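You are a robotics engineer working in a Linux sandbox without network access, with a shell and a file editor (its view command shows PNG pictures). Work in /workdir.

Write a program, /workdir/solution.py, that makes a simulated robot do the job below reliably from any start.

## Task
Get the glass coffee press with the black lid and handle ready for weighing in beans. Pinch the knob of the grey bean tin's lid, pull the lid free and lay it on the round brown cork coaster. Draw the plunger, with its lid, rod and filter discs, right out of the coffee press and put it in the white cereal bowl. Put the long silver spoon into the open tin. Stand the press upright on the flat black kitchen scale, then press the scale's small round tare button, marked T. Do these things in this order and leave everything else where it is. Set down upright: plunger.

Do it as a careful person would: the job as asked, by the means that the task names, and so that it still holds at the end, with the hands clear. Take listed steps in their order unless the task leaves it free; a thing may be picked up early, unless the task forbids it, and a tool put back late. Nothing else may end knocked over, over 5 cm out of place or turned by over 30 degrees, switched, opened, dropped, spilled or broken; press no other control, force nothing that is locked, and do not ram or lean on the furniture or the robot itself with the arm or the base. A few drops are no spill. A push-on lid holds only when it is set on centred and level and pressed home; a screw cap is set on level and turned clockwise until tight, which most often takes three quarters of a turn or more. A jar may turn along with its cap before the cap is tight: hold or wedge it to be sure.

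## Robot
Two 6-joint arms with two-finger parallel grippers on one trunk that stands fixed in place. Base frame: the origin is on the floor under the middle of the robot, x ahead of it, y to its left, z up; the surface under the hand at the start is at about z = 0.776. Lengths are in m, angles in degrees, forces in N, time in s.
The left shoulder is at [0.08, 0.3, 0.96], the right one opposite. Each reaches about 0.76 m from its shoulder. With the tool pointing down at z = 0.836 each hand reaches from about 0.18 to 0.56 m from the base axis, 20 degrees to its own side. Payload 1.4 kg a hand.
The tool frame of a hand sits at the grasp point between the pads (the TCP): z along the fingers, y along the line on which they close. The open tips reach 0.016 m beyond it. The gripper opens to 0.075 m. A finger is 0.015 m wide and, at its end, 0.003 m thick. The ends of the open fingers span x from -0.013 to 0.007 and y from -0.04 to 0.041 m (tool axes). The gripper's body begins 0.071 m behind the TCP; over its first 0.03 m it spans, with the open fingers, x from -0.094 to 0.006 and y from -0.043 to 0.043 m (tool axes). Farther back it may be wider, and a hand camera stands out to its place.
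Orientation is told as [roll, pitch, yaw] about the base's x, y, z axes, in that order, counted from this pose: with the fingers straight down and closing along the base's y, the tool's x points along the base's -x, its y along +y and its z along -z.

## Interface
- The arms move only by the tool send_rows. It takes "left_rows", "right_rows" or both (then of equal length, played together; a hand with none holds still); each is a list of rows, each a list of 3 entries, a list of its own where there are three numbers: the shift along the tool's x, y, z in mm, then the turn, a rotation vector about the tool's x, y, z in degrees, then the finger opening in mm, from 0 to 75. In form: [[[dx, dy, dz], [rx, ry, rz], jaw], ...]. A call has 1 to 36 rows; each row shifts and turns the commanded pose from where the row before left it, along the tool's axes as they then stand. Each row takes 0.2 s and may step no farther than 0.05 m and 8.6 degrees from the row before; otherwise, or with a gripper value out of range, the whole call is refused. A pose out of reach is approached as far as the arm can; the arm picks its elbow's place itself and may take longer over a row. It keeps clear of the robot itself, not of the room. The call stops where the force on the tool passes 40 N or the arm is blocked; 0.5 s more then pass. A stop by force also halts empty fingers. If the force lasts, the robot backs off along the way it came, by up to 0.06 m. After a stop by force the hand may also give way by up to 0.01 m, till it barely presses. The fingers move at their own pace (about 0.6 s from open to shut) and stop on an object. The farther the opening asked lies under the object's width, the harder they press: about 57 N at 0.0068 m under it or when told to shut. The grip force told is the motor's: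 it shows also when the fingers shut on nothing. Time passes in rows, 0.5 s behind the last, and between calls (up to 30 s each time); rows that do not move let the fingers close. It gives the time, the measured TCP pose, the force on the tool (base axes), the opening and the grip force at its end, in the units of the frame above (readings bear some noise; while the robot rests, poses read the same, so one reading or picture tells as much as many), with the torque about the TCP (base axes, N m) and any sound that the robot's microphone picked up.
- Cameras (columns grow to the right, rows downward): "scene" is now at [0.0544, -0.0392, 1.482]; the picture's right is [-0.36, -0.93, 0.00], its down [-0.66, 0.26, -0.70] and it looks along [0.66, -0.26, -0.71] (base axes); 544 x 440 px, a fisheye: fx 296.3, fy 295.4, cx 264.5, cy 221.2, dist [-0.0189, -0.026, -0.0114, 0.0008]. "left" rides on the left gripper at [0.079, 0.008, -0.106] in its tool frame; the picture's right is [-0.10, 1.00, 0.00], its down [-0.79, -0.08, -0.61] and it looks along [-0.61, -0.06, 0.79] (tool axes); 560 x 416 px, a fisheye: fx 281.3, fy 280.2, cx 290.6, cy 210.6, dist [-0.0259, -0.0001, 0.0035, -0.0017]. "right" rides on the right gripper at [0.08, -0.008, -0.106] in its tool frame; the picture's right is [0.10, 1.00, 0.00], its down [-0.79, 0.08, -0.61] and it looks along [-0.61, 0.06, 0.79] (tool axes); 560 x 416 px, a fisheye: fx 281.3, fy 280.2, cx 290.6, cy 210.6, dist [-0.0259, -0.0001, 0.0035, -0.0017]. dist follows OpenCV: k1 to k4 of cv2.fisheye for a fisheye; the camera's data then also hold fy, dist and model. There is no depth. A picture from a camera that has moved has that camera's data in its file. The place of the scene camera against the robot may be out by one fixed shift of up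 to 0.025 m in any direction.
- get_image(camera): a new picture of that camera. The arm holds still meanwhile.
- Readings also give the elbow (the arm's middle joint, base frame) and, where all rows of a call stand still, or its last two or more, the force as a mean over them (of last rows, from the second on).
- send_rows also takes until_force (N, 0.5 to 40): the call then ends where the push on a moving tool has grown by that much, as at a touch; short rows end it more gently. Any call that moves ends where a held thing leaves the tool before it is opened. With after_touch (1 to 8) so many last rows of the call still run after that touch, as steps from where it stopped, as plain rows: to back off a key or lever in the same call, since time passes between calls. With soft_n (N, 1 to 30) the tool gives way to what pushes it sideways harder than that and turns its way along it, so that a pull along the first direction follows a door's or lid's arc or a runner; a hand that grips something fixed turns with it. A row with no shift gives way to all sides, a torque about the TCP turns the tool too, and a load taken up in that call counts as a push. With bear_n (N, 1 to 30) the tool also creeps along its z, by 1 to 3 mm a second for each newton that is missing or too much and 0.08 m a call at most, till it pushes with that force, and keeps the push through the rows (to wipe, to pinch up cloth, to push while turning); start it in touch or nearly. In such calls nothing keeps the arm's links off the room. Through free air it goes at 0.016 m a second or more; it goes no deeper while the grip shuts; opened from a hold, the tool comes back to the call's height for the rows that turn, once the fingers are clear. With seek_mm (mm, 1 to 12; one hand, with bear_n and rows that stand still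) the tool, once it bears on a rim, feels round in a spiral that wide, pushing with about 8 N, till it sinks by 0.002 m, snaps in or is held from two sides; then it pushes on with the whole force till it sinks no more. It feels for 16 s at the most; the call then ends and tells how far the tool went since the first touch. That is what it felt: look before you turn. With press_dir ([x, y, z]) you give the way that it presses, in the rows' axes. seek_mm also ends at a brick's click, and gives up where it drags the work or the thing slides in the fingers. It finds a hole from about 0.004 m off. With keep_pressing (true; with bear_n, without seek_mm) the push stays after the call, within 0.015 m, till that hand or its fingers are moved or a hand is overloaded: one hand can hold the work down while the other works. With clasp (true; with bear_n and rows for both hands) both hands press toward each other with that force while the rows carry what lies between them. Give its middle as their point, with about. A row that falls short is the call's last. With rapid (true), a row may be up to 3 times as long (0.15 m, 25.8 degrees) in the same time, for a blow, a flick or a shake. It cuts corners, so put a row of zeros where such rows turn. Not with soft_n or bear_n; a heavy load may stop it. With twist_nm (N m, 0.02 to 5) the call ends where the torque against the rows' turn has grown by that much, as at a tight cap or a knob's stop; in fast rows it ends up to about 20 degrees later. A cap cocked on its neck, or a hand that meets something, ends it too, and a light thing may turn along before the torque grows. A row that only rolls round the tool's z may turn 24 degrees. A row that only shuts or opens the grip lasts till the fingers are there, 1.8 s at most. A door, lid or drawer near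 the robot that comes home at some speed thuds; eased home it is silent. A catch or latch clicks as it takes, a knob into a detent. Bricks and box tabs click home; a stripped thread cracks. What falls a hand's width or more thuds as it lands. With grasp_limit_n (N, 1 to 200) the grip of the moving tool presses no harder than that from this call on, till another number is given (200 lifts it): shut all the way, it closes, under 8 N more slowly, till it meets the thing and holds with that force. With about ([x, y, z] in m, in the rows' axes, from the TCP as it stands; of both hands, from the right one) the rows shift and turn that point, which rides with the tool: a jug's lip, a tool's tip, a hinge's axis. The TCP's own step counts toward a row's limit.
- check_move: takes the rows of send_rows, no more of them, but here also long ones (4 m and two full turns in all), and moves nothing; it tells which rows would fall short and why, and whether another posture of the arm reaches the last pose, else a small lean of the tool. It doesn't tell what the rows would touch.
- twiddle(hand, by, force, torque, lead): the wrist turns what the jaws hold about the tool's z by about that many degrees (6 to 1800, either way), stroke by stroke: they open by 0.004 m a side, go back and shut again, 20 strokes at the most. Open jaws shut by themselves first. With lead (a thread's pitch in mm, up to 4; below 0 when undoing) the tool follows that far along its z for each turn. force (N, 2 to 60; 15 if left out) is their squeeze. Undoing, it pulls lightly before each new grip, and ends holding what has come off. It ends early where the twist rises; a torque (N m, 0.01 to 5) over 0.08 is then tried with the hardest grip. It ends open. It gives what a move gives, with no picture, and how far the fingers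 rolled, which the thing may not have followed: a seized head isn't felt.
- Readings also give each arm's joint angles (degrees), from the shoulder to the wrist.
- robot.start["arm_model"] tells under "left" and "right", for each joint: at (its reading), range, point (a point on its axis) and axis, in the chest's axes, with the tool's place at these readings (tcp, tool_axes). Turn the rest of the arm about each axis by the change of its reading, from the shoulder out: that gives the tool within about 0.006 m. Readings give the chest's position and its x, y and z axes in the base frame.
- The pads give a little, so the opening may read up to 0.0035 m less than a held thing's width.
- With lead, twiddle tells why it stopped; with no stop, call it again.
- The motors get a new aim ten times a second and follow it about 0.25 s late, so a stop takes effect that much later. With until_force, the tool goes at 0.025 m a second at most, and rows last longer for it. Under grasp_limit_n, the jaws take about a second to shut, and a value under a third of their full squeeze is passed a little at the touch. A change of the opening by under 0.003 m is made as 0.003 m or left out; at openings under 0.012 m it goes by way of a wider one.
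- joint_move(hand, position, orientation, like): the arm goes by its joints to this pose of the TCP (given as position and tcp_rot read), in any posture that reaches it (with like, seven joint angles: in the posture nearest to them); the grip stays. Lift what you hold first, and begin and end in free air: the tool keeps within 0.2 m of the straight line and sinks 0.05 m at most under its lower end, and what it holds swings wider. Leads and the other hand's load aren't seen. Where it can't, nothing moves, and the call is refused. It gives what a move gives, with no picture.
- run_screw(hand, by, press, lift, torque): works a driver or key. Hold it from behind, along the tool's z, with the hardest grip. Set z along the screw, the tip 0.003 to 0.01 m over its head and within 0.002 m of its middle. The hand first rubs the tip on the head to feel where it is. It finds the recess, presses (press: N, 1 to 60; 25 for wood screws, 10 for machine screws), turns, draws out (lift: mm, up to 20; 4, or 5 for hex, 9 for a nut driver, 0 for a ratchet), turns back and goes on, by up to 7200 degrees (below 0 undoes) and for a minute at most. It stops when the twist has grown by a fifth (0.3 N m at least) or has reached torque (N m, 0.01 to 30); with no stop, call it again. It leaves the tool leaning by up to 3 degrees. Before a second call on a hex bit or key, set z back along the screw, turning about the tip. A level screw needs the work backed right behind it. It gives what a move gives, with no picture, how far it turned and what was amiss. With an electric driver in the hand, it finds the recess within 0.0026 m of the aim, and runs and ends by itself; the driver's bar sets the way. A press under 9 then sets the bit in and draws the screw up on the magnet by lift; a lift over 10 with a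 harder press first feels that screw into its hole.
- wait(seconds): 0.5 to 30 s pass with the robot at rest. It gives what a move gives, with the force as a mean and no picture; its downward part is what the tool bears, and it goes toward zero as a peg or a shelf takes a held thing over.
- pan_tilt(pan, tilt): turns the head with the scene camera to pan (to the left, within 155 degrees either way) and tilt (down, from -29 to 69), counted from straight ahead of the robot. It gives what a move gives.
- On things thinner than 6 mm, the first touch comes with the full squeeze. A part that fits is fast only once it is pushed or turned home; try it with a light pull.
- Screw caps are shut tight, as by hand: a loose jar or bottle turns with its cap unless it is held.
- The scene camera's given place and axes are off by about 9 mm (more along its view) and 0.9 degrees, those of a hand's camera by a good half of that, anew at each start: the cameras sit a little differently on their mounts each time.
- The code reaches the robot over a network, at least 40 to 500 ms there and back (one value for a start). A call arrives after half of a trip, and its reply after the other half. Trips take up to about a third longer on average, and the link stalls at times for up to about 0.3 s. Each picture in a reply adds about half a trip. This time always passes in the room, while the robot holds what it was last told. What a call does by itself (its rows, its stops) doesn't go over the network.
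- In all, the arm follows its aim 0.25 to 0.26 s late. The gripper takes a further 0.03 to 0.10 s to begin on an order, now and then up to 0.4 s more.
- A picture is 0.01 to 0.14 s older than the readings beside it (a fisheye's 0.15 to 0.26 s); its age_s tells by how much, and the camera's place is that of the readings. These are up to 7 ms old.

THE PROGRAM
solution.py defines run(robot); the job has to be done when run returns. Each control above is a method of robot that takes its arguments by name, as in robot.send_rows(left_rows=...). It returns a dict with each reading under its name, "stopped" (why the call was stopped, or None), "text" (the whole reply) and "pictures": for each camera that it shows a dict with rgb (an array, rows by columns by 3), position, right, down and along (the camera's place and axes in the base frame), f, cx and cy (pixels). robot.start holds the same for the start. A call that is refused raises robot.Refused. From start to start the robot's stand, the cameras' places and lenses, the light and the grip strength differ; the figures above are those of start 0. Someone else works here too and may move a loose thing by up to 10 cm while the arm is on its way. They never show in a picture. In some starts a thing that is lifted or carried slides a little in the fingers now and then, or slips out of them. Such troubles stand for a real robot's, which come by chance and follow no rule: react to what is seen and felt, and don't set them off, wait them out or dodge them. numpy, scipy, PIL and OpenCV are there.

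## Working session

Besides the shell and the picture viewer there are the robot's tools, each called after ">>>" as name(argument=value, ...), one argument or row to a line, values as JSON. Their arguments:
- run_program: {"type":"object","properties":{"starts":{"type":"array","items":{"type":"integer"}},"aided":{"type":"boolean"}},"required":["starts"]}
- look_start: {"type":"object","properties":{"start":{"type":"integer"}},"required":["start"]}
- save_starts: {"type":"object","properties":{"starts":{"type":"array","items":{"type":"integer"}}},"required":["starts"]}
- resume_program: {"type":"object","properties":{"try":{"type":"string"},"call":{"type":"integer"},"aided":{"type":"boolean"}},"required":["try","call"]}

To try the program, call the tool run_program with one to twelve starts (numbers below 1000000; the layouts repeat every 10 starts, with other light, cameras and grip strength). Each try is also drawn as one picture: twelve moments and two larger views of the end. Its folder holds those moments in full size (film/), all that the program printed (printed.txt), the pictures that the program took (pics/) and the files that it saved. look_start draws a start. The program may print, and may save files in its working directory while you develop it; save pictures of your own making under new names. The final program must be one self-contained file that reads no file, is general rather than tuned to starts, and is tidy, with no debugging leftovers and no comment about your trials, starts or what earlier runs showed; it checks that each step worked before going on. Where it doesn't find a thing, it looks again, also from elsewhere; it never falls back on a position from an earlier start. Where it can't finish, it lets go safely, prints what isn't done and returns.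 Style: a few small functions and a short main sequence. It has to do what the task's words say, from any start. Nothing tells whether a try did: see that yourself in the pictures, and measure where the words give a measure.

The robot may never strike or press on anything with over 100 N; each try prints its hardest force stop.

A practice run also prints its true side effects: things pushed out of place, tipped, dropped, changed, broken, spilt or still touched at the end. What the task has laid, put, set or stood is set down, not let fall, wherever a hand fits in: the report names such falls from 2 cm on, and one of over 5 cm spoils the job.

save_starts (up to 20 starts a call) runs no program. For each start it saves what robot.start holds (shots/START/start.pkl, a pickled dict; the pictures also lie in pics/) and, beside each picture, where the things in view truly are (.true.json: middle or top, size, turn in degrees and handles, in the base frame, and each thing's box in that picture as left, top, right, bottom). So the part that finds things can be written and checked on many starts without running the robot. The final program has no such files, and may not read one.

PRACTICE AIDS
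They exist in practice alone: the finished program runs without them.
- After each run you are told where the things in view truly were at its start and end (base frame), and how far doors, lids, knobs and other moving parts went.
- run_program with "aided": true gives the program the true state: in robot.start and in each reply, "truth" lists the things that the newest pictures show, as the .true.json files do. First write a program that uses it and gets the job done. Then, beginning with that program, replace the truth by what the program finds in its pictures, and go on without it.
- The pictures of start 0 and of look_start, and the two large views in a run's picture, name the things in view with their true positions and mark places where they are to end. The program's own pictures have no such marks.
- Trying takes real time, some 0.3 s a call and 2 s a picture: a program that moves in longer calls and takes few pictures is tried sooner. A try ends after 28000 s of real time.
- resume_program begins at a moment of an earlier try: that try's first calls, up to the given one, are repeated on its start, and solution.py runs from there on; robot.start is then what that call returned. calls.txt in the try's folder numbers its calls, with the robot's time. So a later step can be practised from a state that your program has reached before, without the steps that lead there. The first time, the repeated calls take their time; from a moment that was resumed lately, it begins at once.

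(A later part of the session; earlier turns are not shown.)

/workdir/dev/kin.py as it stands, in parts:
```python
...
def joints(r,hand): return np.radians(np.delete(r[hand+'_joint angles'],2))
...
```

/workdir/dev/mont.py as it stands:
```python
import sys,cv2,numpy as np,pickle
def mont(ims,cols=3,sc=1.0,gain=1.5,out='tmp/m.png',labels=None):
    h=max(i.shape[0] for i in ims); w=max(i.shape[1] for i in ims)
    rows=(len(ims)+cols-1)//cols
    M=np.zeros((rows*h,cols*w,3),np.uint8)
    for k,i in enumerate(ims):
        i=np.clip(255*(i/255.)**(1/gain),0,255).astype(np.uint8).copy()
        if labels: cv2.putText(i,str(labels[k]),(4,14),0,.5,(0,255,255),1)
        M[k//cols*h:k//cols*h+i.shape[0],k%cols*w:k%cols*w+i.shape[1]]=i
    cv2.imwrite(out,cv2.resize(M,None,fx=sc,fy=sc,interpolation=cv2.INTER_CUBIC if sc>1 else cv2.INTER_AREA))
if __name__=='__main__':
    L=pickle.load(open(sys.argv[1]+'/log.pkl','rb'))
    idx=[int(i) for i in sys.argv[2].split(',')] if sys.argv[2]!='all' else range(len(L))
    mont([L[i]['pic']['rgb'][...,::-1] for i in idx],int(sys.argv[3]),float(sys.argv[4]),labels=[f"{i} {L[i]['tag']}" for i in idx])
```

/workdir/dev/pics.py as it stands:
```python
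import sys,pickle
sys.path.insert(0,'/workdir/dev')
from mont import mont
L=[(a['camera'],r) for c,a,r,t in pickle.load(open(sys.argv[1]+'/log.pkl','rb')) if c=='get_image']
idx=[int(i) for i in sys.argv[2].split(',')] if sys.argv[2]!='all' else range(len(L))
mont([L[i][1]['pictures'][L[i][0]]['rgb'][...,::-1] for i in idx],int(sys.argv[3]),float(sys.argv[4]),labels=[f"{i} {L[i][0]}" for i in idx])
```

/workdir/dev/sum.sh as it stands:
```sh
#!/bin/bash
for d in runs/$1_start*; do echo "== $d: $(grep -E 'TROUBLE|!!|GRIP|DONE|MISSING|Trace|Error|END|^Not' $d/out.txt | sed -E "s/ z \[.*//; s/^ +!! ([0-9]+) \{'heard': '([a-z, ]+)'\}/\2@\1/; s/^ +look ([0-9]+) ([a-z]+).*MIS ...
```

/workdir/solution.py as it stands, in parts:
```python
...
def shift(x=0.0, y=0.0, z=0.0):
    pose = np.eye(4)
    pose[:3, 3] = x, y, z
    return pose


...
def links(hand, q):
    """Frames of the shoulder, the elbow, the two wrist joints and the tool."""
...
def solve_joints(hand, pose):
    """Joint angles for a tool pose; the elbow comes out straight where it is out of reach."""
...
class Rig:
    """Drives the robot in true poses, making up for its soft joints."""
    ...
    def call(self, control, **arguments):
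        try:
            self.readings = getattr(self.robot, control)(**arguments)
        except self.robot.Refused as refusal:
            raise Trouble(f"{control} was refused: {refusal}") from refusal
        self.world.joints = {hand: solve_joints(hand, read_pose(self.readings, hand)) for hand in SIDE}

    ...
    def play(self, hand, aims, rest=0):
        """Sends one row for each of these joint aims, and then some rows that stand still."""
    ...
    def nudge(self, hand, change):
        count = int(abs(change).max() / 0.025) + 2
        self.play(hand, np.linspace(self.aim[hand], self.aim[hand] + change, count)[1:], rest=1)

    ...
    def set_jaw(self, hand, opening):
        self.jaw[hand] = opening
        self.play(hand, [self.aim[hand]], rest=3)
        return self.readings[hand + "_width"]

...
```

>>> run_program(
  starts=[9,11,12,7,13,14],
  aided=true,
)

```text
start 9: the program ran to its end; ended at 503 s after 260 calls; force stops 0; side effects: none; picture: runs/018_start9/film.png
truly, at the start (base frame, m): bean tin middle [0.569, -0.204, 0.827], turned -97.0 degrees; plunger middle [0.543, -0.422, 0.905], turned -97.0 degrees; cereal bowl middle [0.551, -0.605, 0.816], turned -97.0 degrees; spoon middle [0.664, -0.084, 0.791], turned -97.0 degrees; coffee press middle [0.54, -0.449, 0.868], turned -97.0 degrees; kitchen scale pan top [0.788, -0.381, 0.8], turned -97.0 degrees; lid middle [0.569, -0.204, 0.88], turned -97.0 degrees; coaster middle [0.499, -0.075, 0.785], turned -97.0 degrees; clear plastic bag middle [0.731, 0.31, 0.782], its own corners [[0.602, 0.469, 0.784], [0.603, 0.145, 0.783], [0.861, 0.145, 0.784], [0.86, 0.47, 0.784]], 100% lying open; kitchen scale middle [0.77, -0.379, 0.791], turned -97.0 degrees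; saucer middle [0.695, 0.582, 0.792], turned -17.0 degrees
truly, at the end (base frame, m): bean tin middle [0.57, -0.202, 0.827], turned -96.0 degrees; plunger middle [0.554, -0.607, 0.898], turned -120.0 degrees; cereal bowl middle [0.551, -0.605, 0.816], turned -97.0 degrees; spoon middle [0.588, -0.181, 0.858], turned -140.0 degrees; coffee press middle [0.778, -0.403, 0.886], turned -110.0 degrees; kitchen scale pan top [0.788, -0.381, 0.8], turned -97.0 degrees; kitchen scale tare button middle [0.678, -0.424, 0.801], slid to -0.0 (shut 0.0, open 0.002)
truly, parts that move: kitchen scale tare button slides from 0 (shut) to 2 (open) mm: -0 at the start, -0 to 2 on the way, -0 at the end; kettle switch turns from 0 (shut) to 14 (open) degrees: 0 at the start, 0 to 0 on the way, 0 at the end; kettle lid turns from 0 (shut) to 82 (open) degrees: -0 at the start, -0 to -0 on the way, -0 at the end; top cutlery unit drawer slides from 0 (shut) to 437 (open) mm: 0 at the start, 0 to 0 on the way, 0 at the end; dry goods cupboard door turns from 0 (shut) to 90 (open) degrees: 0 at the start, 0 to 0 on the way, 0 at the end; second cutlery unit drawer slides from 0 (shut) to 437 (open) mm: 0 at the start, 0 to 0 on the way, 0 at the end

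start 11: the program ran to its end; ended at 421 s after 191 calls; force stops 0; side effects: none; picture: runs/018_start11/film.png
truly, at the start (base frame, m): bean tin middle [0.584, -0.191, 0.826], turned -95.0 degrees; plunger middle [0.565, -0.41, 0.905], turned -95.0 degrees; cereal bowl middle [0.58, -0.592, 0.815], turned -95.0 degrees; spoon middle [0.675, -0.068, 0.79], turned -95.0 degrees; coffee press middle [0.563, -0.437, 0.868], turned -95.0 degrees; kitchen scale pan top [0.808, -0.361, 0.799], turned -95.0 degrees; lid middle [0.584, -0.191, 0.879], turned -95.0 degrees; coaster middle [0.509, -0.064, 0.784], turned -95.0 degrees; clear plastic bag middle [0.728, 0.328, 0.782], its own corners [[0.593, 0.483, 0.784], [0.605, 0.159, 0.783], [0.863, 0.168, 0.784], [0.851, 0.493, 0.783]], 100% lying open; kitchen scale middle [0.79, -0.359, 0.79], turned -95.0 degrees; saucer middle [0.682, 0.599, 0.792], turned -15.0 degrees
truly, at the end (base frame, m): bean tin middle [0.584, -0.191, 0.826], turned -95.0 degrees; plunger middle [0.582, -0.594, 0.898], turned -119.0 degrees; cereal bowl middle [0.581, -0.592, 0.815], turned -95.0 degrees; spoon middle [0.673, -0.069, 0.791], turned -95.0 degrees; coffee press middle [0.563, -0.437, 0.868], turned -95.0 degrees; kitchen scale pan top [0.808, -0.361, 0.799], turned -95.0 degrees; lid middle [0.511, -0.062, 0.809], turned -74.0 degrees; coaster middle [0.508, -0.061, 0.784], turned -95.0 degrees; clear plastic bag middle [0.728, 0.328, 0.782], its own corners [[0.593, 0.483, 0.784], [0.605, 0.159, 0.783], [0.863, 0.168, 0.784], [0.851, 0.493, 0.783]], 100% lying open
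truly, parts that move: kitchen scale tare button slides from 0 (shut) to 2 (open) mm: -0 at the start, -0 to -0 on the way, -0 at the end; kettle switch turns from 0 (shut) to 14 (open) degrees: 0 at the start, 0 to 0 on the way, 0 at the end; kettle lid turns from 0 (shut) to 82 (open) degrees: -0 at the start, -0 to -0 on the way, -0 at the end; top cutlery unit drawer slides from 0 (shut) to 437 (open) mm: 0 at the start, 0 to 0 on the way, 0 at the end; second cutlery unit drawer slides from 0 (shut) to 437 (open) mm: 0 at the start, 0 to 0 on the way, 0 at the end

start 12: the program ran to its end; ended at 177 s after 84 calls; force stops 0; side effects: none; picture: runs/018_start12/film.png
truly, at the start (base frame, m): bean tin middle [0.252, 0.597, 0.828], turned -4.0 degrees; plunger middle [0.471, 0.58, 0.906], turned -4.0 degrees; cereal bowl middle [0.653, 0.597, 0.817], turned -4.0 degrees; spoon middle [0.129, 0.687, 0.792], turned -4.0 degrees; coffee press middle [0.498, 0.578, 0.869], turned -4.0 degrees; kitchen scale pan top [0.42, 0.823, 0.801], turned -4.0 degrees; kitchen scale tare button middle [0.467, 0.715, 0.802], slid to -0.0 (shut 0.0, open 0.002); lid middle [0.252, 0.597, 0.881], turned -4.0 degrees; coaster middle [0.126, 0.522, 0.786], turned -4.0 degrees; kitchen scale middle [0.418, 0.805, 0.792], turned -4.0 degrees
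truly, at the end (base frame, m): bean tin middle [0.252, 0.597, 0.828], turned -4.0 degrees; plunger middle [0.74, 0.592, 0.849], turned 70.0 degrees; cereal bowl middle [0.653, 0.597, 0.817], turned -4.0 degrees; spoon middle [0.129, 0.687, 0.792], turned -4.0 degrees; coffee press middle [0.498, 0.578, 0.869], turned -4.0 degrees; kitchen scale pan top [0.42, 0.823, 0.801], turned -4.0 degrees; lid middle [0.128, 0.523, 0.811], turned -44.0 degrees; coaster middle [0.126, 0.523, 0.786], turned -4.0 degrees
truly, parts that move: kitchen scale tare button slides from 0 (shut) to 2 (open) mm: -0 at the start, -0 to -0 on the way, -0 at the end; kettle switch turns from 0 (shut) to 14 (open) degrees: 0 at the start, 0 to 14 on the way, 14 at the end; kettle lid turns from 0 (shut) to 82 (open) degrees: -0 at the start, -0 to -0 on the way, -0 at the end; top cutlery unit drawer slides from 0 (shut) to 437 (open) mm: 0 at the start, 0 to 0 on the way, 0 at the end

start 7: the program ran to its end; ended at 99 s after 65 calls; force stops 0; side effects: none; picture: runs/018_start7/film.png
truly, at the start (base frame, m): bean tin middle [0.494, 0.117, 0.816], turned -88.0 degrees; plunger middle [0.502, -0.103, 0.894], turned -88.0 degrees; cereal bowl middle [0.538, -0.282, 0.805], turned -88.0 degrees; spoon middle [0.57, 0.25, 0.78], turned -88.0 degrees; coffee press middle [0.503, -0.13, 0.858], turned -88.0 degrees; kitchen scale pan top [0.737, -0.025, 0.789], turned -88.0 degrees; kitchen scale tare button middle [0.635, -0.083, 0.79], slid to -0.0 (shut 0.0, open 0.002); coaster middle [0.405, 0.234, 0.774], turned -88.0 degrees; lid middle [0.494, 0.117, 0.869], turned -88.0 degrees; mug middle [0.546, -0.532, 0.819], turned -148.0 degrees; top cutlery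 unit drawer middle [0.612, -0.423, 0.652], slid to 0.0 (shut 0.0, open 0.437); kettle middle [0.749, -0.437, 0.885], turned -108.0 degrees; kettle lid middle [0.758, -0.411, 0.986], turned to -0.0 degrees (shut 0.0, open 82.0); kettle base middle [0.759, -0.407, 0.783], turned -108.0 degrees; clear plastic bag middle [0.576, 0.649, 0.772], its own corners [[0.423, 0.787, 0.773], [0.474, 0.466, 0.772], [0.729, 0.507, 0.774], [0.678, 0.828, 0.773]], 100% lying open; mug middle [0.493, -0.722, 0.819], turned -88.0 degrees
truly, at the end (base frame, m): bean tin middle [0.494, 0.116, 0.816], turned -88.0 degrees; plunger middle [0.501, -0.103, 0.894], turned -84.0 degrees; cereal bowl middle [0.538, -0.282, 0.805], turned -88.0 degrees; spoon middle [0.57, 0.25, 0.78], turned -88.0 degrees; coffee press middle [0.503, -0.13, 0.858], turned -88.0 degrees; kitchen scale pan top [0.737, -0.025, 0.789], turned -88.0 degrees; lid middle [0.408, 0.233, 0.799], turned -88.0 degrees; mug middle [0.493, -0.722, 0.819], turned -88.0 degrees; mug middle [0.546, -0.532, 0.819], turned -148.0 degrees; coaster middle [0.406, 0.233, 0.774], turned -88.0 degrees
truly, parts that move: kitchen scale tare button slides from 0 (shut) to 2 (open) mm: -0 at the start, -0 to -0 on the way, -0 at the end; top cutlery unit drawer slides from 0 (shut) to 437 (open) mm: 0 at the start, 0 to 0 on the way, 0 at the end; kettle lid turns from 0 (shut) to 82 (open) degrees: -0 at the start, -0 to -0 on the way, -0 at the end; second cutlery unit drawer slides from 0 (shut) to 437 (open) mm: 0 at the start, 0 to 0 on the way, 0 at the end; kettle switch turns from 0 (shut) to 14 (open) degrees: 0 at the start, 0 to 0 on the way, 0 at the end

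start 13: the program ran to its end; ended at 307 s after 183 calls; force stops 0; side effects: none; picture: runs/018_start13/film.png
truly, at the start (base frame, m): bean tin middle [0.472, 0.111, 0.809], turned -96.0 degrees; plunger middle [0.451, -0.108, 0.887], turned -96.0 degrees; cereal bowl middle [0.463, -0.29, 0.798], turned -96.0 degrees; spoon middle [0.564, 0.233, 0.773], turned -96.0 degrees; coffee press middle [0.448, -0.135, 0.85], turned -96.0 degrees; kitchen scale pan top [0.694, -0.062, 0.782], turned -96.0 degrees; kitchen scale tare button middle [0.585, -0.106, 0.783], slid to -0.0 (shut 0.0, open 0.002); coaster middle [0.399, 0.239, 0.767], turned -96.0 degrees; lid middle [0.472, 0.111, 0.862], turned -96.0 degrees; mug middle [0.438, -0.539, 0.811], turned -156.0 degrees; top cutlery unit drawer middle [0.517, -0.44, 0.645], slid to 0.0 (shut 0.0, open 0.437); kettle middle [0.651, -0.472, 0.878], turned -116.0 degrees; kettle lid middle [0.664, -0.447, 0.979], turned to -0.0 degrees (shut 0.0, open 82.0); kettle base middle [0.665, -0.444, 0.775], turned -116.0 degrees; kitchen scale middle [0.676, -0.06, 0.773], turned -96.0 degrees; second cutlery unit drawer middle [0.517, -0.44, 0.515], slid to 0.0 (shut 0.0, open 0.437)
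truly, at the end (base frame, m): bean tin middle [0.472, 0.111, 0.809], turned -96.0 degrees; plunger middle [0.464, -0.292, 0.88], turned -117.0 degrees; cereal bowl middle [0.463, -0.29, 0.798], turned -96.0 degrees; spoon middle [0.498, 0.103, 0.839], turned 164.0 degrees; coffee press middle [0.7, -0.087, 0.868], turned -86.0 degrees; kitchen scale tare button middle [0.585, -0.106, 0.783], slid to -0.0 (shut 0.0, open 0.002); mug middle [0.438, -0.539, 0.811], turned -156.0 degrees; mug middle [0.36, -0.72, 0.811], turned -96.0 degrees; microwave door middle [0.444, -0.82, 0.905], turned to 0.0 degrees (shut 0.0, open 100.0); kettle switch middle [0.554, -0.452, 0.802], turned to 0.0 degrees (shut 0.0, open 14.0); lid middle [0.402, 0.24, 0.792], turned -76.0 degrees; kettle lid middle [0.664, -0.447, 0.979], turned to -0.0 degrees (shut 0.0, open 82.0); coaster middle [0.4, 0.238, 0.767], turned -96.0 degrees
truly, parts that move: kitchen scale tare button slides from 0 (shut) to 2 (open) mm: -0 at the start, -0 to 2 on the way, -0 at the end; top cutlery unit drawer slides from 0 (shut) to 437 (open) mm: 0 at the start, 0 to 0 on the way, 0 at the end; kettle lid turns from 0 (shut) to 82 (open) degrees: -0 at the start, -0 to -0 on the way, -0 at the end; second cutlery unit drawer slides from 0 (shut) to 437 (open) mm: 0 at the start, 0 to 0 on the way, 0 at the end; microwave door turns from 0 (shut) to 100 (open) degrees: 0 at the start, 0 to 0 on the way, 0 at the end; kettle switch turns from 0 (shut) to 14 (open) degrees: 0 at the start, 0 to 0 on the way, 0 at the end

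start 14: the program ran to its end; ended at 271 s after 167 calls; force stops 0; side effects: none; picture: runs/018_start14/film.png
truly, at the start (base frame, m): bean tin middle [0.493, 0.105, 0.818], turned -90.0 degrees; plunger middle [0.494, -0.115, 0.897], turned -90.0 degrees; cereal bowl middle [0.525, -0.295, 0.807], turned -90.0 degrees; spoon middle [0.573, 0.236, 0.782], turned -90.0 degrees; coffee press middle [0.494, -0.142, 0.86], turned -90.0 degrees; kitchen scale pan top [0.732, -0.044, 0.791], turned -90.0 degrees; kitchen scale tare button middle [0.628, -0.099, 0.792], slid to -0.0 (shut 0.0, open 0.002); coaster middle [0.408, 0.225, 0.776], turned -90.0 degrees; lid middle [0.493, 0.105, 0.871], turned -90.0 degrees; mug middle [0.526, -0.545, 0.821], turned -150.0 degrees; top cutlery unit drawer middle [0.594, -0.438, 0.654], slid to 0.0 (shut 0.0, open 0.437); kettle middle [0.731, -0.457, 0.887], turned -110.0 degrees; kettle base middle [0.741, -0.427, 0.785], turned -110.0 degrees; kettle lid middle [0.741, -0.43, 0.988], turned to -0.0 degrees (shut 0.0, open 82.0); clear plastic bag middle [0.591, 0.635, 0.774], its own corners [[0.443, 0.778, 0.775], [0.484, 0.455, 0.775], [0.74, 0.488, 0.776], [0.699, 0.81, 0.775]], 100% lying open; kitchen scale middle [0.714, -0.044, 0.782], turned -90.0 degrees
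truly, at the end (base frame, m): bean tin middle [0.493, 0.105, 0.818], turned -90.0 degrees; plunger middle [0.527, -0.294, 0.89], turned -119.0 degrees; cereal bowl middle [0.525, -0.295, 0.807], turned -90.0 degrees; spoon middle [0.52, 0.098, 0.848], turned 165.0 degrees; coffee press middle [0.742, -0.068, 0.878], turned -78.0 degrees; kitchen scale tare button middle [0.628, -0.099, 0.792], slid to -0.0 (shut 0.0, open 0.002); mug middle [0.526, -0.545, 0.821], turned -150.0 degrees; mug middle [0.466, -0.733, 0.821], turned -90.0 degrees; lid middle [0.41, 0.225, 0.801], turned -80.0 degrees
truly, parts that move: kitchen scale tare button slides from 0 (shut) to 2 (open) mm: -0 at the start, -0 to 2 on the way, -0 at the end; top cutlery unit drawer slides from 0 (shut) to 437 (open) mm: 0 at the start, 0 to 0 on the way, 0 at the end; kettle lid turns from 0 (shut) to 82 (open) degrees: -0 at the start, -0 to -0 on the way, -0 at the end; kettle switch turns from 0 (shut) to 14 (open) degrees: 0 at the start, 0 to 0 on the way, 0 at the end
```

```bash
cd /workdir && dev/sum.sh 018; grep -hE -B1 '^  spoon' runs/018*/out.txt | grep -E 'spoon|search' | cut -c1-120
```

```text
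== runs/018_start11: r pop@16 [lid] r [plunger] l TROUBLE the fingers missed the spoon r TROUBLE the spoon isn't where it was r TROUBLE the spoon isn't where it was TROUBLE no arm reaches both the spoon and the tin TROUBLE no arm reaches both the spoon and the tin r TROUBLE the spoon isn't where it was END cpu 48 
== runs/018_start12: l pop@24 [lid] l click@70 miss15left miss16scene TROUBLE no arm reaches both the plunger and the bowl TROUBLE no arm reaches both the plunger and the bowl TROUBLE no arm reaches both the plunger and the bowl click@81 TROUBLE no arm reaches both the plunger and the bowl TROUBLE no arm reaches both the plunger and the bowl END cpu 16 
== runs/018_start13: l pop@18 [lid] r [plunger] l [spoon] r miss26right TROUBLE the press isn't where it was miss27scene miss28scene miss29scene miss30scene r [press] click@176 END cpu 34 
== runs/018_start14: l pop@18 [lid] r [plunger] l [spoon] r miss26right TROUBLE the press isn't where it was miss27scene r [press] click@159 END cpu 26 
== runs/018_start7: l pop@16 snap@17 pop@18 [lid] r     !! 49 {'stopped': 'stopped in row 8 (right hand): the held thing left the tool; the commanded pose is now the measured one'} TROUBLE stopped in row 8 (right hand): the held thing left the tool; the commanded pose is now the measured one TROUBLE the plunger slipped TROUBLE no arm reaches both the plunger and the bowl TROUBLE no arm reaches both the plunger and the bowl TROUBLE no arm reaches both the plunger and the bowl TROUBLE no arm reaches both the plunger and the bowl END cpu 15 
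== runs/018_start9: r pop@16 [lid] r [plunger] r TROUBLE the fingers missed the spoon l TROUBLE the fingers missed the spoon l TROUBLE the fingers missed the spoon l TROUBLE the fingers missed the spoon l [spoon] r [press] click@252 END cpu 37 
    search [(0.41, [0.4, -0.42]), (0.27, [0.69, -0.1]), (0.25, [0.68, -0.17])]
  spoon False all 
    search [(0.52, [0.69, -0.06]), (0.44, [0.4, -0.31]), (0.42, [0.69, -0.08])]
  spoon True all (14,5,-2 y1)
  spoon True 0.54 (5,17,-2 y4)
  spoon True 0.40 (8,20,-3 y1)
    search [(0.38, [0.4, -0.42]), (0.29, [0.68, -0.08]), (0.25, [0.68, -0.16])]
  spoon False all (10,21,-4 y1 t0/17)
    search [(0.41, [0.4, -0.33]), (0.36, [0.69, -0.06]), (0.32, [0.43, 0.12])]
  spoon False all (10,21,-4 y1 t0/17)
    search [(0.5, [0.41, -0.73]), (0.38, [0.32, -0.56]), (0.33, [0.43, -0.62])]
  spoon True all (-263,-664,-4 y-7 t0/17)
  spoon True 0.16 (-257,-646,-4 y-4 t0/17)
  spoon False 0.12 (-257,-646,-3 y-4 t0/17)
    search [(0.31, [0.68, -0.09]), (0.24, [0.69, -0.16]), (0.24, [0.19, -0.37])]
  spoon False all (-257,-646,-4 y-4 t0/17)
    search [(0.45, [0.4, -0.31]), (0.39, [0.69, -0.06]), (0.37, [0.4, -0.28])]
  spoon True all (-274,-243,-4 y5 t0/17)
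  spoon False 0.03 (-274,-243,-4 y5 t0/17)
    search [(0.4, [0.4, -0.42]), (0.27, [0.6, -0.59]), (0.21, [0.7, -0.4])]
  spoon False all (-274,-243,-4 y5 t0/17)
    search [(0.38, [0.4, -0.28]), (0.33, [0.69, -0.06]), (0.28, [0.43, 0.12])]
  spoon False all (-274,-243,-4 y5 t0/17)
    search [(0.47, [1.0, -0.7]), (0.38, [0.32, -0.56]), (0.38, [0.42, -0.75])]
  spoon True all (322,-634,-4 y-109 t0/17)
    search [(0.4, [0.4, -0.43]), (0.3, [0.68, -0.09]), (0.28, [0.25, -0.38])]
  spoon False all (322,-634,-4 y-109 t0/17)
    search [(0.4, [0.4, -0.32]), (0.37, [0.4, -0.28]), (0.36, [0.69, -0.06])]
  spoon False all (322,-634,-4 y-109 t0/17)
    search [(0.48, [1.0, -0.7]), (0.4, [0.32, -0.56]), (0.38, [0.42, -0.74])]
  spoon True all (324,-631,-4 y-106 t0/17)
    search [(0.4, [0.4, -0.43]), (0.32, [0.67, -0.08]), (0.25, [0.19, -0.37])]
  spoon False all (324,-631,-4 y-106 t0/17)
    search [(0.41, [0.4, -0.28]), (0.39, [0.4, -0.32]), (0.37, [0.68, -0.07])]
  spoon False all (324,-631,-4 y-106 t0/17)
    search [(0.39, [0.42, -0.74]), (0.37, [0.32, -0.56]), (0.28, [0.62, -0.82])]
  spoon False all (324,-631,-4 y-106 t0/17)
    search [(0.33, [0.41, -0.05]), (0.31, [0.4, -0.14]), (0.31, [0.69, -0.07])]
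  spoon False all (324,-631,-4 y-106 t0/17)
    search [(0.39, [0.32, -0.29]), (0.38, [0.43, -0.35]), (0.38, [0.69, -0.07])]
  spoon False all (324,-631,-4 y-106 t0/17)
    search [(0.44, [0.41, 0.11]), (0.38, [0.74, 0.67]), (0.29, [0.72, 0.75])]
  spoon True all (-261,181,-4 y5 t0/17)
  spoon False 0.07 (-261,181,-4 y5 t0/17)
    search [(0.51, [0.57, 0.23]), (0.42, [0.58, 0.32]), (0.32, [0.57, 0.23])]
  spoon True all (2,-4,-1 y2)
  spoon True 0.63 (4,-1,-2 y1)
  spoon True 0.55 (4,11,-1 y1)
    search [(0.45, [0.58, 0.24]), (0.42, [0.18, 0.37]), (0.33, [0.57, 0.34])]
  spoon True all (6,2,-2 y3)
  spoon True 0.62 (4,5,-2 y1)
  spoon True 0.54 (4,14,-2 y1)
    search [(0.38, [0.67, -0.1]), (0.32, [0.39, -0.43]), (0.25, [0.24, -0.38])]
  spoon False all 
    search [(0.42, [0.67, -0.08]), (0.21, [0.67, -0.04]), (0.21, [0.4, -0.27])]
  spoon True all (5,6,-5 y3)
  spoon True 0.36 (2,21,-5 y6)
  spoon True 0.19 (2,42,-5 y9)
    search [(0.41, [0.66, -0.1]), (0.36, [0.39, -0.43]), (0.34, [0.78, -0.82])]
  spoon False all (2,42,-5 y9)
    search [(0.48, [0.67, -0.08]), (0.24, [0.67, -0.08]), (0.21, [0.67, -0.12])]
  spoon True all (2,9,-5 y3)
  spoon True 0.53 (3,3,-5 y0)
  spoon True 0.56 (4,8,-5 y0)
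    search [(0.32, [0.67, -0.09]), (0.32, [0.39, -0.43]), (0.25, [0.73, -0.78])]
  spoon False all (-5,10,-5 y5 t0/14)
    search [(0.51, [0.68, -0.08]), (0.22, [0.4, -0.27]), (0.22, [0.68, -0.04])]
  spoon True all (3,6,-5 y7 t0/14)
  spoon True 0.47 (5,17,-5 y2 t0/14)
  spoon True 0.32 (3,36,-5 y14 t0/14)
    search [(0.33, [0.39, -0.43]), (0.32, [0.78, -0.82]), (0.32, [0.67, -0.09])]
  spoon False all (3,36,-5 y14 t0/14)
    search [(0.51, [0.68, -0.08]), (0.24, [0.68, -0.04]), (0.23, [0.27, -0.06])]
  spoon True all (3,9,-5 y7 t0/14)
  spoon True 0.45 (3,17,-6 y4 t0/14)
  spoon True 0.32 (2,39,-5 y16 t0/14)
    search [(0.35, [0.39, -0.43]), (0.27, [0.67, -0.09]), (0.23, [0.73, -0.78])]
  spoon False all (2,39,-6 y16 t0/14)
    search [(0.47, [0.67, -0.08]), (0.25, [0.4, -0.27]), (0.24, [0.68, -0.04])]
  spoon True all (0,2,-6 y4 t0/14)
  spoon True 0.45 (0,5,-6 y1 t0/14)
  spoon True 0.45 (3,5,-6 y1 t0/14)
```

```bash
cd /workdir && sed -n '/GRIP plunger/,$p' runs/018_start12/out.txt | cut -c1-190 | head -42; python dev/pics.py runs/018_start12 12,13,14,15,16,17 3 0.9
```

```text
GRIP plunger left z [ 0.68  0.68 -0.26] cpu 14
    . reach 48 l 103.4 err [-1  2  2] 0.5 lag [-0.   0.6 -0.9  1.2 -0.2 -0.3] Fz 0.7 w 0.0605 q [-26 -19 141 -12 105   4]
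  look 10 left left:0.85/109 plunger:0.61/91(9,-11,-1) bowl:0.89/31(13,-14,-1) 
    . reach 50 l 106.2 err [-1  0 -3] 0.3 lag [ 0.2 -0.4  0.7  0.4  0.2  0.2] Fz 0.1 w 0.0605 q [-29   2 130 -22 101   3]
  look 11 left left:0.83/109 plunger:0.72/96(7,-10,-1) bowl:0.79/27(13,-13,-1) 
    . move 52 l 110.0 err [-1 -1 -2] 0.2 lag [ 0.2 -0.7  0.9  0.3  0.3  0.4] Fz 0.7 w 0.0605 q [-30  11 121 -23 100   2]
    . settle 52 l 110.0 err [-1 -1 -2] 0.2 lag [ 0.2 -0.7  0.9  0.3  0.3  0.4] Fz 0.7 w 0.0605 q [-30  11 121 -23 100   2]
    . set_jaw 53 l 111.9 0 lag [ 0.1 -0.6  0.7  0.5 -0.   0.3] Fz 0.2 w 0.0299 q [-31  11 121 -23  99   2]
    . bear 54 l 113.5 1.3 lag [ 0.1 -0.1  1.1  1.8 -0.   0.2] Fz -0.6 w 0.0299 q [-31  11 121 -23  99   2]
    . move 55 l 120.7 err [ 0  0 -3] 0.5 lag [ 0.3  0.1  0.9  1.1  0.4 -0.1] Fz -4.5 w 0.0299 q [-31   6  86  18 100   2]
    . set_jaw 56 l 122.5 0 lag [ 0.3  0.1  0.9  1.1  0.4 -0.1] Fz -4.5 w 0.0299 q [-31   6  86  18 100   2]
  look 12 left plunger:0.77/108(6,-12,0) 
    . reach 58 l 128.0 err [2 0 7] 1.1 lag [-0.1 -0.1  0.4  1.5 -0.2 -0.3] Fz 0.4 w 0.0299 q [-23  47  49  11 102   3]
  look 13 left plunger:0.76/108(6,-13,1) 
  look 14 scene lid:0.68/76(2,-8,0) press:0.79/121(7,-10,0 y0) scale:0.55/47(8,-8,-1 y0) tin:0.64/32(6,-9,-1) bowl:0.73/53(13,-13,-1) 
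    . move 61 l 131.3 err [-1  0 -3] 0.7 lag [ 0.1  0.2 -0.2  1.7  0.3 -0.1] Fz -1.2 w 0.0299 q [-23  48  50  13 102   3]
    . move 62 l 134.7 err [0 0 0] 0.3 lag [-0.  -0.1  0.3  1.8 -0.1  0.1] Fz 0.3 w 0.0299 q [-23  48  64  -2 101   3]
    . settle 62 l 134.7 err [0 0 0] 0.3 lag [-0.  -0.1  0.3  1.8 -0.1  0.1] Fz 0.3 w 0.0299 q [-23  48  64  -2 101   3]
    . move 63 l 136.7 err [ 1  1 10] 1.0 lag [-0.1 -0.4 -0.8  2.3 -0.1 -0.1] Fz 2.1 w 0.0299 q [-23  48  65  -5 102   3]
    . bear 64 l 138.6 -2.5 lag [-0.2 -1.8 -1.7 -2.   0.4 -0.4] Fz 3.4 w 0.0299 q [-23  48  66  -5 102   3]
    . bed_in 65 l 146.2 None lag [-0.2 -1.3 -1.1 -4.8  0.6 -0.7] Fz 2.0 w 0.0299 q [-23  49  66  -7 102   2]
    . bear 66 l 147.9 0.0 lag [-0.1 -0.2 -0.4 -1.6  0.6 -0.7] Fz -0.8 w 0.0299 q [-23  49  66  -7 103   2]
    . set_jaw 68 l 151.2 30.4 lag [-0.  -0.   0.  -0.2  0.1 -0.2] Fz 0.8 w 0.0308 q [-23  49  66  -7 103   2]
    . set_jaw 69 l 152.9 33.9 lag [-0.   0.  -0.  -0.2  0.1 -0.2] Fz 0.0 w 0.0338 q [-23  49  66  -7 103   2]
    !! 70 {'heard': 'click'}
    . set_jaw 70 l 154.9 60 lag [-0.   0.  -0.2  0.1  0.2 -0.1] Fz -0.1 w 0.0598 q [-23  49  66  -7 103   2]
    . move 71 l 157.9 err [ 2  1 -5] 0.4 lag [-0.2  1.5 -1.1  0.8 -0.2 -0.4] Fz 0.2 w 0.0598 q [-22  39  82 -12 104   3]
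  released lid(2,-8,0) plunger(-74,-8,49 t0/109) press(7,-10,0 y0) scale(8,-8,-1 y0) tin(6,-9,-1) bowl(13,-13,-1) coaster(3,-7,-1)
  look 15 left left:0.87/109 plunger:0.22/128w0.23(-74,-8,49 t0/109) MISSING
  look 16 scene lid:0.61/48(2,-8,0) plunger:0.25/99w0.27(-74,-8,49 t0/109) press:0.84/86(7,-10,0 y0) bowl:0.74/47(13,-13,-1) MISSING
    search [(0.41, [0.85, 0.42]), (0.39, [0.88, 0.42]), (0.34, [0.89, 0.4])]
  locate plunger True counter plunger:0.46/101(109,-173,34 t0/109) 
  not yet plunger
TROUBLE no arm reaches both the plunger and the bowl
  look 17 scene lid:0.66/52(2,-8,0) plunger:0.46/101(109,-174,34 t0/109) press:0.83/95(8,-10,0 y0) bowl:0.68/67(13,-13,-1) 
  not yet plunger
TROUBLE no arm reaches both the plunger and the bowl
  look 18 scene lid:0.68/52(2,-8,0) plunger:0.46/101(109,-174,34 t0/109) press:0.85/94(8,-10,0 y0) bowl:0.70/67(13,-13,-1) 
  not yet plunger
TROUBLE no arm reaches both the plunger and the bowl
    !! 81 {'heard': 'click'}
  look 19 scene lid:0.67/51(2,-8,0) plunger:0.46/101(109,-174,34 t0/109) press:0.84/94(8,-10,0 y0) bowl:0.69/67(13,-13,-1) 
```

View /workdir/tmp/m.png

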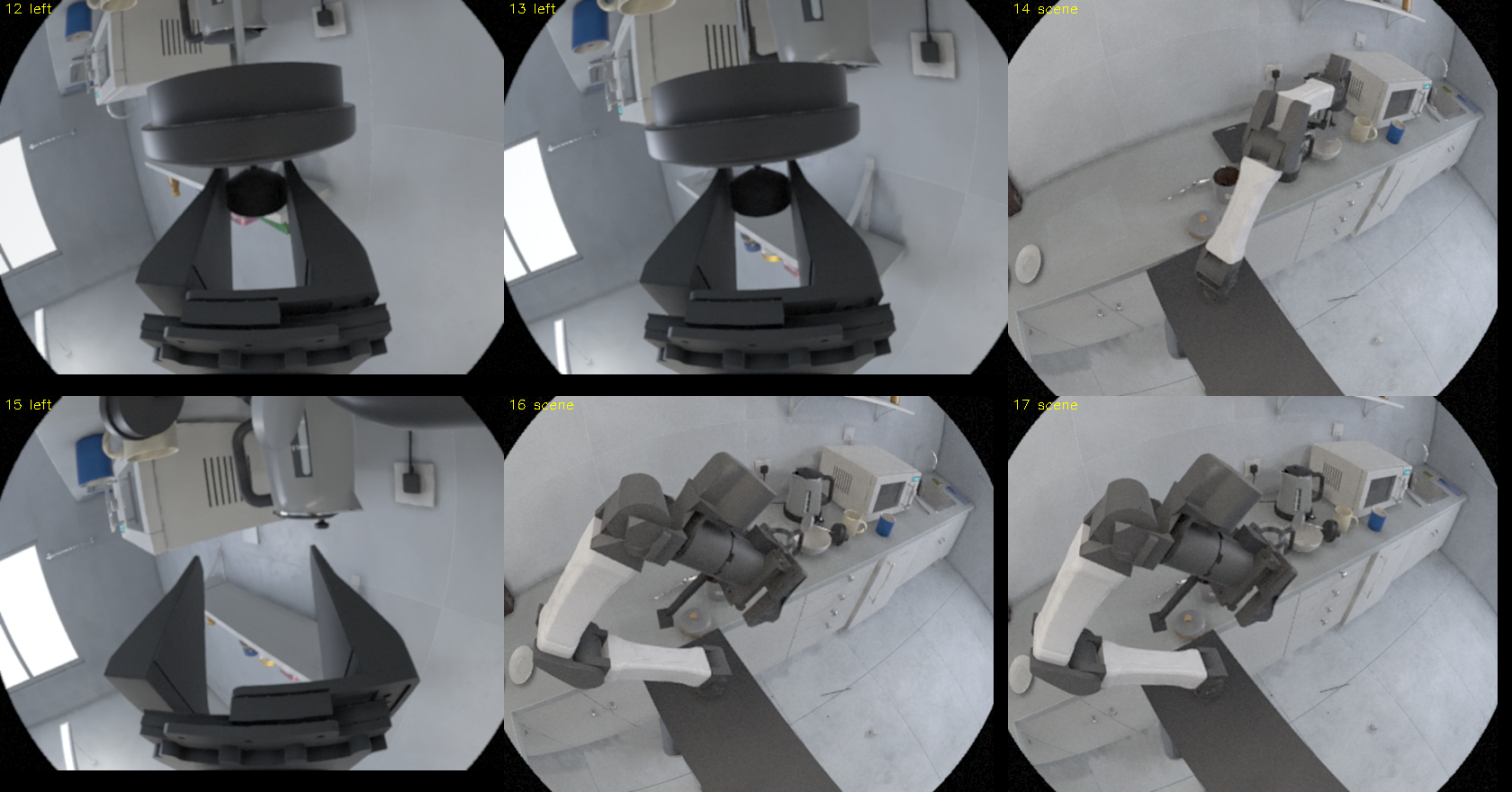

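```bash
cd /workdir && cat > dev/tr.py <<'EOF'
from lib import *
L=pickle.load(open(sys.argv[1]+'/log.pkl','rb')); a,b=sys.argv[2:4]; old=None
for i in range(int(sys.argv[4]),int(sys.argv[5])+1):
    c,ar,r,T=L[i]; s='%s tilt %s yaw %s'%(np.round((np.array(T[a]['centre'])-T[b]['centre'])*1000),T[a].get('tilt'),T[a]['yaw'])
    if s!=old: print(i,c,list(r.get('pictures',{})),s)
    old=s
print(T[a])
EOF
python dev/tr.py runs/018_start12 plunger 'cereal bowl' 52 72; for s in 13 14 9 11; do grep -B4 -A1 bed_in runs/018_start$s/out.txt | cut -c1-150 | grep -v settle; done
```

```text
52 send_rows [] [-182.  -17.   89.] tilt 0 yaw -4.0
53 send_rows [] [-181.  -17.   89.] tilt 0 yaw -5.0
54 send_rows [] [-181.  -16.   89.] tilt 0 yaw -5.0
55 send_rows [] [-182.  -14.  264.] tilt 0 yaw -5.0
58 send_rows [] [ 10.   1. 162.] tilt 1 yaw -9.0
61 send_rows [] [  6.  -1. 152.] tilt 1 yaw -9.0
62 send_rows [] [ 7. -2. 92.] tilt 0 yaw -10.0
63 send_rows [] [ 7.  1. 88.] tilt 0 yaw -9.0
64 send_rows [] [ 2.  1. 82.] tilt 2 yaw -9.0
65 send_rows [] [ 3.  1. 82.] tilt 4 yaw -9.0
68 send_rows [] [32. 15. 82.] tilt 24 yaw -12.0
69 send_rows [] [33. 16. 82.] tilt 25 yaw -12.0
70 send_rows [] [86. -6. 32.] tilt 109 yaw 70.0
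71 send_rows [] [87. -5. 32.] tilt 109 yaw 70.0
{'name': 'plunger', 'centre': [0.74, 0.592, 0.849], 'size': [0.098, 0.098, 0.202], 'yaw': 70.0, 'tilt': 109, 'foot_top_z': [0.751, 0.946], 'handles': [[0.814, 0.546, 0.818]]}
    . move 56 r 97.6 err [-1  1 -1] 0.4 lag [-0.  -0.3  0.   1.9 -0.1  0.3] Fz 0.7 w 0.0296 q [  1 -10 127   6  91  -2]
    . move 57 r 99.2 err [3 0 4] 0.9 lag [ 0.1 -0.3 -0.4  1.4 -0.3  0.3] Fz 2.8 w 0.0296 q [  1  -9 130   2  91  -1]
    . bear 58 r 100.6 -2.5 lag [ 0.1 -1.2 -1.  -2.9 -0.7  0.4] Fz 3.8 w 0.0296 q [  1  -9 130   1  91  -1]
    . bed_in 59 r 107.8 None lag [ 0.1 -1.2 -0.6 -3.8 -0.8  0.7] Fz 1.7 w 0.0296 q [  1  -9 131   0  91  -1]
    . bear 60 r 108.9 0.0 lag [ 0.  -0.5  0.1 -1.3 -0.9  0.6] Fz -1.4 w 0.0296 q [  1  -9 131   0  91  -1]
    . move 56 r 95.7 err [0 0 0] 0.2 lag [-0.3 -0.1 -0.2  1.9 -0.6 -0.3] Fz 0.3 w 0.0296 q [  1   5 111   6  91   1]
    . move 57 r 97.3 err [2 0 6] 0.6 lag [-0.3 -0.4 -0.7  2.3 -0.5 -0.1] Fz 2.9 w 0.0296 q [  1   6 113   3  91   1]
    . bear 58 r 98.7 -2.5 lag [-0.2 -1.6 -1.3 -1.9 -0.4 -0.1] Fz 6.3 w 0.0296 q [  1   6 114   3  91   1]
    . bed_in 59 r 106.1 None lag [-0.2 -1.6 -0.6 -3.5 -0.1 -0. ] Fz 3.5 w 0.0296 q [  1   6 115   1  91   1]
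    . bear 60 r 107.3 0.0 lag [-0.2 -0.8 -0.  -0.9 -0.2 -0. ] Fz 2.6 w 0.0296 q [  1   6 115   1  91   1]
    . move 56 r 97.5 err [ 1 -1  1] 0.2 lag [ 0.1  1.3 -0.6  1.9  0.  -0.3] Fz 2.0 w 0.0298 q [-32  31  76  16  92   1]
    . move 57 r 99.2 err [ 3 -1 16] 2.2 lag [ 0.1  0.2 -0.7  1.2  0.3 -0.1] Fz 3.3 w 0.0298 q [-31  31  79  12  92   1]
    . bear 58 r 100.6 -2.5 lag [ 0.1 -1.2 -1.2 -2.2 -0.2  0.2] Fz 3.4 w 0.0298 q [-31  31  80  12  92   1]
    . bed_in 59 r 107.9 None lag [ 0.1 -1.4 -0.6 -3.  -0.2  0.1] Fz 2.2 w 0.0298 q [-31  30  80  12  92   1]
    . bear 60 r 109.1 0.0 lag [ 0.1 -0.4 -0.1 -0.2 -0.3  0. ] Fz -2.3 w 0.0298 q [-31  30  80  12  92   1]
    . move 56 r 93.4 err [0 0 1] 0.3 lag [-0.1 -0.2  0.2  1.7 -0.  -0. ] Fz 2.5 w 0.03 q [-29  31  86  -3  92   2]
    . move 57 r 95.0 err [ 1  0 11] 1.2 lag [-0.2 -0.8 -0.5  2.1 -0.3 -0. ] Fz 2.9 w 0.03 q [-29  31  88  -5  92   2]
    . bear 58 r 96.4 -2.5 lag [-0.2 -2.4 -1.  -2.6 -0.4 -0.1] Fz 5.6 w 0.03 q [-29  31  89  -6  92   2]
    . bed_in 59 r 103.5 None lag [-0.1 -2.2 -0.7 -3.2 -0.2 -0.1] Fz 4.1 w 0.03 q [-29  31  89  -6  92   2]
    . bear 60 r 104.7 0.0 lag [-0.  -1.1  0.  -0.5 -0.  -0.1] Fz 2.1 w 0.03 q [-29  31  89  -7  92   2]
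```

```bash
cd /workdir && cat > dev/tr2.py <<'EOF'
from lib import *
for run in sorted(sum((glob.glob('runs/'+p) for p in sys.argv[1:]),[])):
    try: L=pickle.load(open(run+'/log.pkl','rb'))
    except Exception: continue
    if isinstance(L[0],dict): continue
    old=None; out=[]
    for i,(c,ar,r,T) in enumerate(L):
        if 'plunger' not in T or 'cereal bowl' not in T: continue
        d=np.round((np.array(T['plunger']['centre'])-T['cereal bowl']['centre'])*1000).astype(int)
        if np.hypot(*d[:2])>120 or d[2]>100: continue
        k=np.round((np.array(T['plunger']['handles'][0])-T['cereal bowl']['centre'])*1000).astype(int)
        s='%d,%d,%d k%d,%d t%s'%(*d,*k[:2],T['plunger'].get('tilt'))
        rows=ar.get('left_rows') or ar.get('right_rows')
        if s!=old: out.append(f"{i}{'O' if rows and rows[-1][2] else ''}: {s}")
        old=s
    print(run[5:],' | '.join(out[:11]))
EOF
python dev/tr2.py '00[6-9]*' '01*'
```

```text
014_start1 51: -2,1,93 k0,2 t1 | 52: 1,1,83 k2,2 t1 | 54: 2,1,83 k4,1 t1 | 57O: 2,1,83 k5,1 t2 | 58O: 3,1,83 k7,1 t2
014_start12 
014_start3 50: -3,-4,96 k0,-4 t2 | 51: 2,-3,85 k3,-3 t1 | 52: 1,0,82 k2,-1 t1 | 53: 1,-1,82 k4,-1 t2 | 55: 1,-1,82 k4,-2 t2 | 56O: 1,-1,82 k4,-3 t2
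014_start5 54: 2,-3,93 k1,-3 t1 | 55: 3,-2,87 k2,-2 t1 | 56: 3,-2,85 k1,-2 t1 | 57: 2,-1,82 k6,-3 t3 | 60O: 3,-1,82 k9,-4 t4
016_start0 55: -4,-2,94 k-2,-2 t1 | 56: 1,-1,83 k1,-1 t0 | 57: 1,0,82 k2,0 t0 | 58: 1,0,82 k4,0 t1 | 61O: 1,0,82 k3,0 t1 | 62O: 2,0,82 k5,-1 t2 | 63O: 2,0,82 k5,-2 t2
016_start2 54: 0,-2,93 k1,-2 t1 | 55: 2,0,84 k4,-1 t1 | 56: 1,0,83 k3,0 t1 | 57: 2,0,83 k7,1 t3 | 60O: 2,0,83 k6,0 t3 | 61O: 3,1,83 k9,2 t4 | 62O: 3,1,83 k9,2 t3
016_start4 54: 0,-4,93 k2,-3 t1 | 55: 3,-3,86 k3,-2 t0 | 56: 0,0,82 k2,0 t1 | 57: 1,1,82 k2,1 t1 | 60O: 0,1,82 k1,1 t1
016_start6 54: -1,-1,94 k1,-1 t1 | 55: 1,0,83 k2,-1 t1 | 57: 2,0,83 k6,0 t2 | 60O: 3,0,83 k7,0 t3 | 61O: 2,0,83 k7,0 t3
016_start8 54: -2,-3,93 k0,-2 t1 | 55: 1,-2,84 k2,-2 t1 | 56: 0,-1,83 k2,-1 t1 | 57: 2,-1,83 k6,-1 t3 | 59: 2,-1,83 k6,-1 t2 | 60O: 3,-1,82 k8,-1 t3
016_start9 54: 3,-5,87 k5,-6 t1 | 56: 2,-1,82 k4,-2 t2 | 57: 2,0,82 k5,-2 t2 | 60O: 2,-1,82 k7,-3 t3 | 61O: 2,-1,82 k6,-2 t3
017_start11 
017_start12 
017_start13 
017_start14 
017_start7 
017_start9 
018_start11 56: 3,-4,93 k1,-4 t1 | 57: 4,-4,88 k1,-3 t2 | 58: 1,-1,83 k-2,-1 t2 | 59: 1,-1,83 k2,-2 t1 | 62O: 1,-1,83 k1,-3 t1 | 63O: 1,-2,83 k3,-5 t2
018_start12 62: 7,-2,92 k7,-1 t0 | 63: 7,1,88 k8,1 t0 | 64: 2,1,82 k6,2 t2 | 65: 3,1,82 k9,4 t4 | 67: 3,1,82 k9,3 t4 | 68O: 32,15,82 k65,32 t24 | 69O: 33,16,82 k67,35 t25 | 70O: 86,-6,32 k160,-52 t109 | 71O: 87,-5,32 k161,-51 t109
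018_start13 56: -5,-4,96 k-2,-4 t1 | 57: 0,-4,86 k1,-5 t0 | 58: 0,-2,83 k1,-3 t1 | 59: 0,-1,82 k2,-3 t1 | 62O: 1,-1,82 k2,-3 t2 | 63O: 1,-2,82 k3,-4 t2 | 64O: 1,-2,82 k4,-6 t3
018_start14 56: 3,2,95 k4,3 t1 | 57: 4,2,85 k5,3 t1 | 58: 1,1,83 k4,3 t2 | 59: 2,1,83 k6,3 t3
018_start7 
018_start9 56: 3,-7,89 k5,-7 t1 | 57: 4,-7,89 k6,-8 t1 | 58: 2,-1,82 k5,-3 t2 | 59: 2,-1,82 k6,-3 t2 | 60: 2,-1,82 k5,-3 t3 | 62O: 3,-2,82 k9,-5 t4
```

```bash
cd /workdir && sed -n 66,69p runs/018_start12/calls.txt | cut -c1-120; cat > dev/x1.py <<'EOF'

def run(robot):
    out=open('out.txt','w',buffering=1); rig=Rig(robot); h='left'; rig.jaw[h]=0
    def st(tag):
        T={t['name']:t for t in rig.readings['truth']}; b=np.array(T['cereal bowl']['centre']); p=T['plunger']
        k=(np.array(p['handles'][0])-b)*1000
        print(tag,'c',np.round((np.array(p['centre'])-b)*1000).astype(int),'k',np.round(k).astype(int),'t',p['tilt'],'yaw',p['yaw'],'w',rig.readings[h+'_width'],'p',rig.readings[h+'_position'],file=out); return k
    def go(v): rig.play(h,[solve_joints(h,shift(*np.array(v)*f/1000)@links(h,rig.aim[h])[-1]) for f in (.33,.66,1)],rest=1)
    k=st('start')
    for _ in range(5):
        go([-k[0]*.7,-k[1]*.7,0]); k=st('centre')
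    rig.nudge(h,rig.world.joints[h]-rig.aim[h]); st('relax')
    for j in (30.4,34,44): rig.set_jaw(h,j); st(j)
    rig.call('wait',seconds=10); st('wait')
    y=links(h,rig.aim[h])[-1][:3,1]
    for i in range(16):
        go(y*2); k=st('push%d'%i)
        if np.hypot(*k[:2])>45: break
EOF
cat src/p*.py dev/x1.py > solution.py
```

```text
66 147.9 s send_rows
67 149.4 s send_rows
68 151.2 s send_rows
69 152.9 s send_rows
```

>>> resume_program(
  try="018_start12",
  call=67,
  aided=true,
)

```text
start 12: the program ran to its end; ended at 205 s after 26 calls; force stops 0; side effects: none; picture: runs/019_start12/film.png
truly, at the start (base frame, m): bean tin middle [0.252, 0.597, 0.828], turned -4.0 degrees; plunger middle [0.471, 0.58, 0.906], turned -4.0 degrees; cereal bowl middle [0.653, 0.597, 0.817], turned -4.0 degrees; spoon middle [0.129, 0.687, 0.792], turned -4.0 degrees; coffee press middle [0.498, 0.578, 0.869], turned -4.0 degrees; kitchen scale pan top [0.42, 0.823, 0.801], turned -4.0 degrees; kitchen scale tare button middle [0.467, 0.715, 0.802], slid to -0.0 (shut 0.0, open 0.002); lid middle [0.252, 0.597, 0.881], turned -4.0 degrees; coaster middle [0.126, 0.522, 0.786], turned -4.0 degrees; kitchen scale middle [0.418, 0.805, 0.792], turned -4.0 degrees
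truly, at the end (base frame, m): bean tin middle [0.252, 0.597, 0.828], turned -4.0 degrees; plunger middle [0.653, 0.61, 0.898], turned -9.0 degrees; cereal bowl middle [0.653, 0.597, 0.817], turned -4.0 degrees; spoon middle [0.129, 0.687, 0.792], turned -4.0 degrees; coffee press middle [0.498, 0.578, 0.869], turned -4.0 degrees; kitchen scale pan top [0.42, 0.823, 0.801], turned -4.0 degrees; kitchen scale tare button middle [0.467, 0.715, 0.802], slid to -0.0 (shut 0.0, open 0.002); kettle lid middle [0.806, 0.801, 0.997], turned to -0.0 degrees (shut 0.0, open 82.0); kettle middle [0.831, 0.789, 0.897], turned -24.0 degrees; mug middle [0.903, 0.578, 0.83], turned -64.0 degrees; kitchen scale middle [0.418, 0.805, 0.792], turned -4.0 degrees; top cutlery unit drawer middle [0.802, 0.655, 0.664], slid to 0.0 (shut 0.0, open 0.437); kettle base plug middle [0.714, 1.001, 0.953], turned -4.0 degrees; kettle base cord middle [0.735, 0.961, 0.821]
truly, parts that move: kitchen scale tare button slides from 0 (shut) to 2 (open) mm: -0 at the start, -0 to -0 on the way, -0 at the end; kettle switch turns from 0 (shut) to 14 (open) degrees: 0 at the start, 0 to 0 on the way, 0 at the end; kettle lid turns from 0 (shut) to 82 (open) degrees: -0 at the start, -0 to -0 on the way, -0 at the end; top cutlery unit drawer slides from 0 (shut) to 437 (open) mm: 0 at the start, 0 to 0 on the way, 0 at the end
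```

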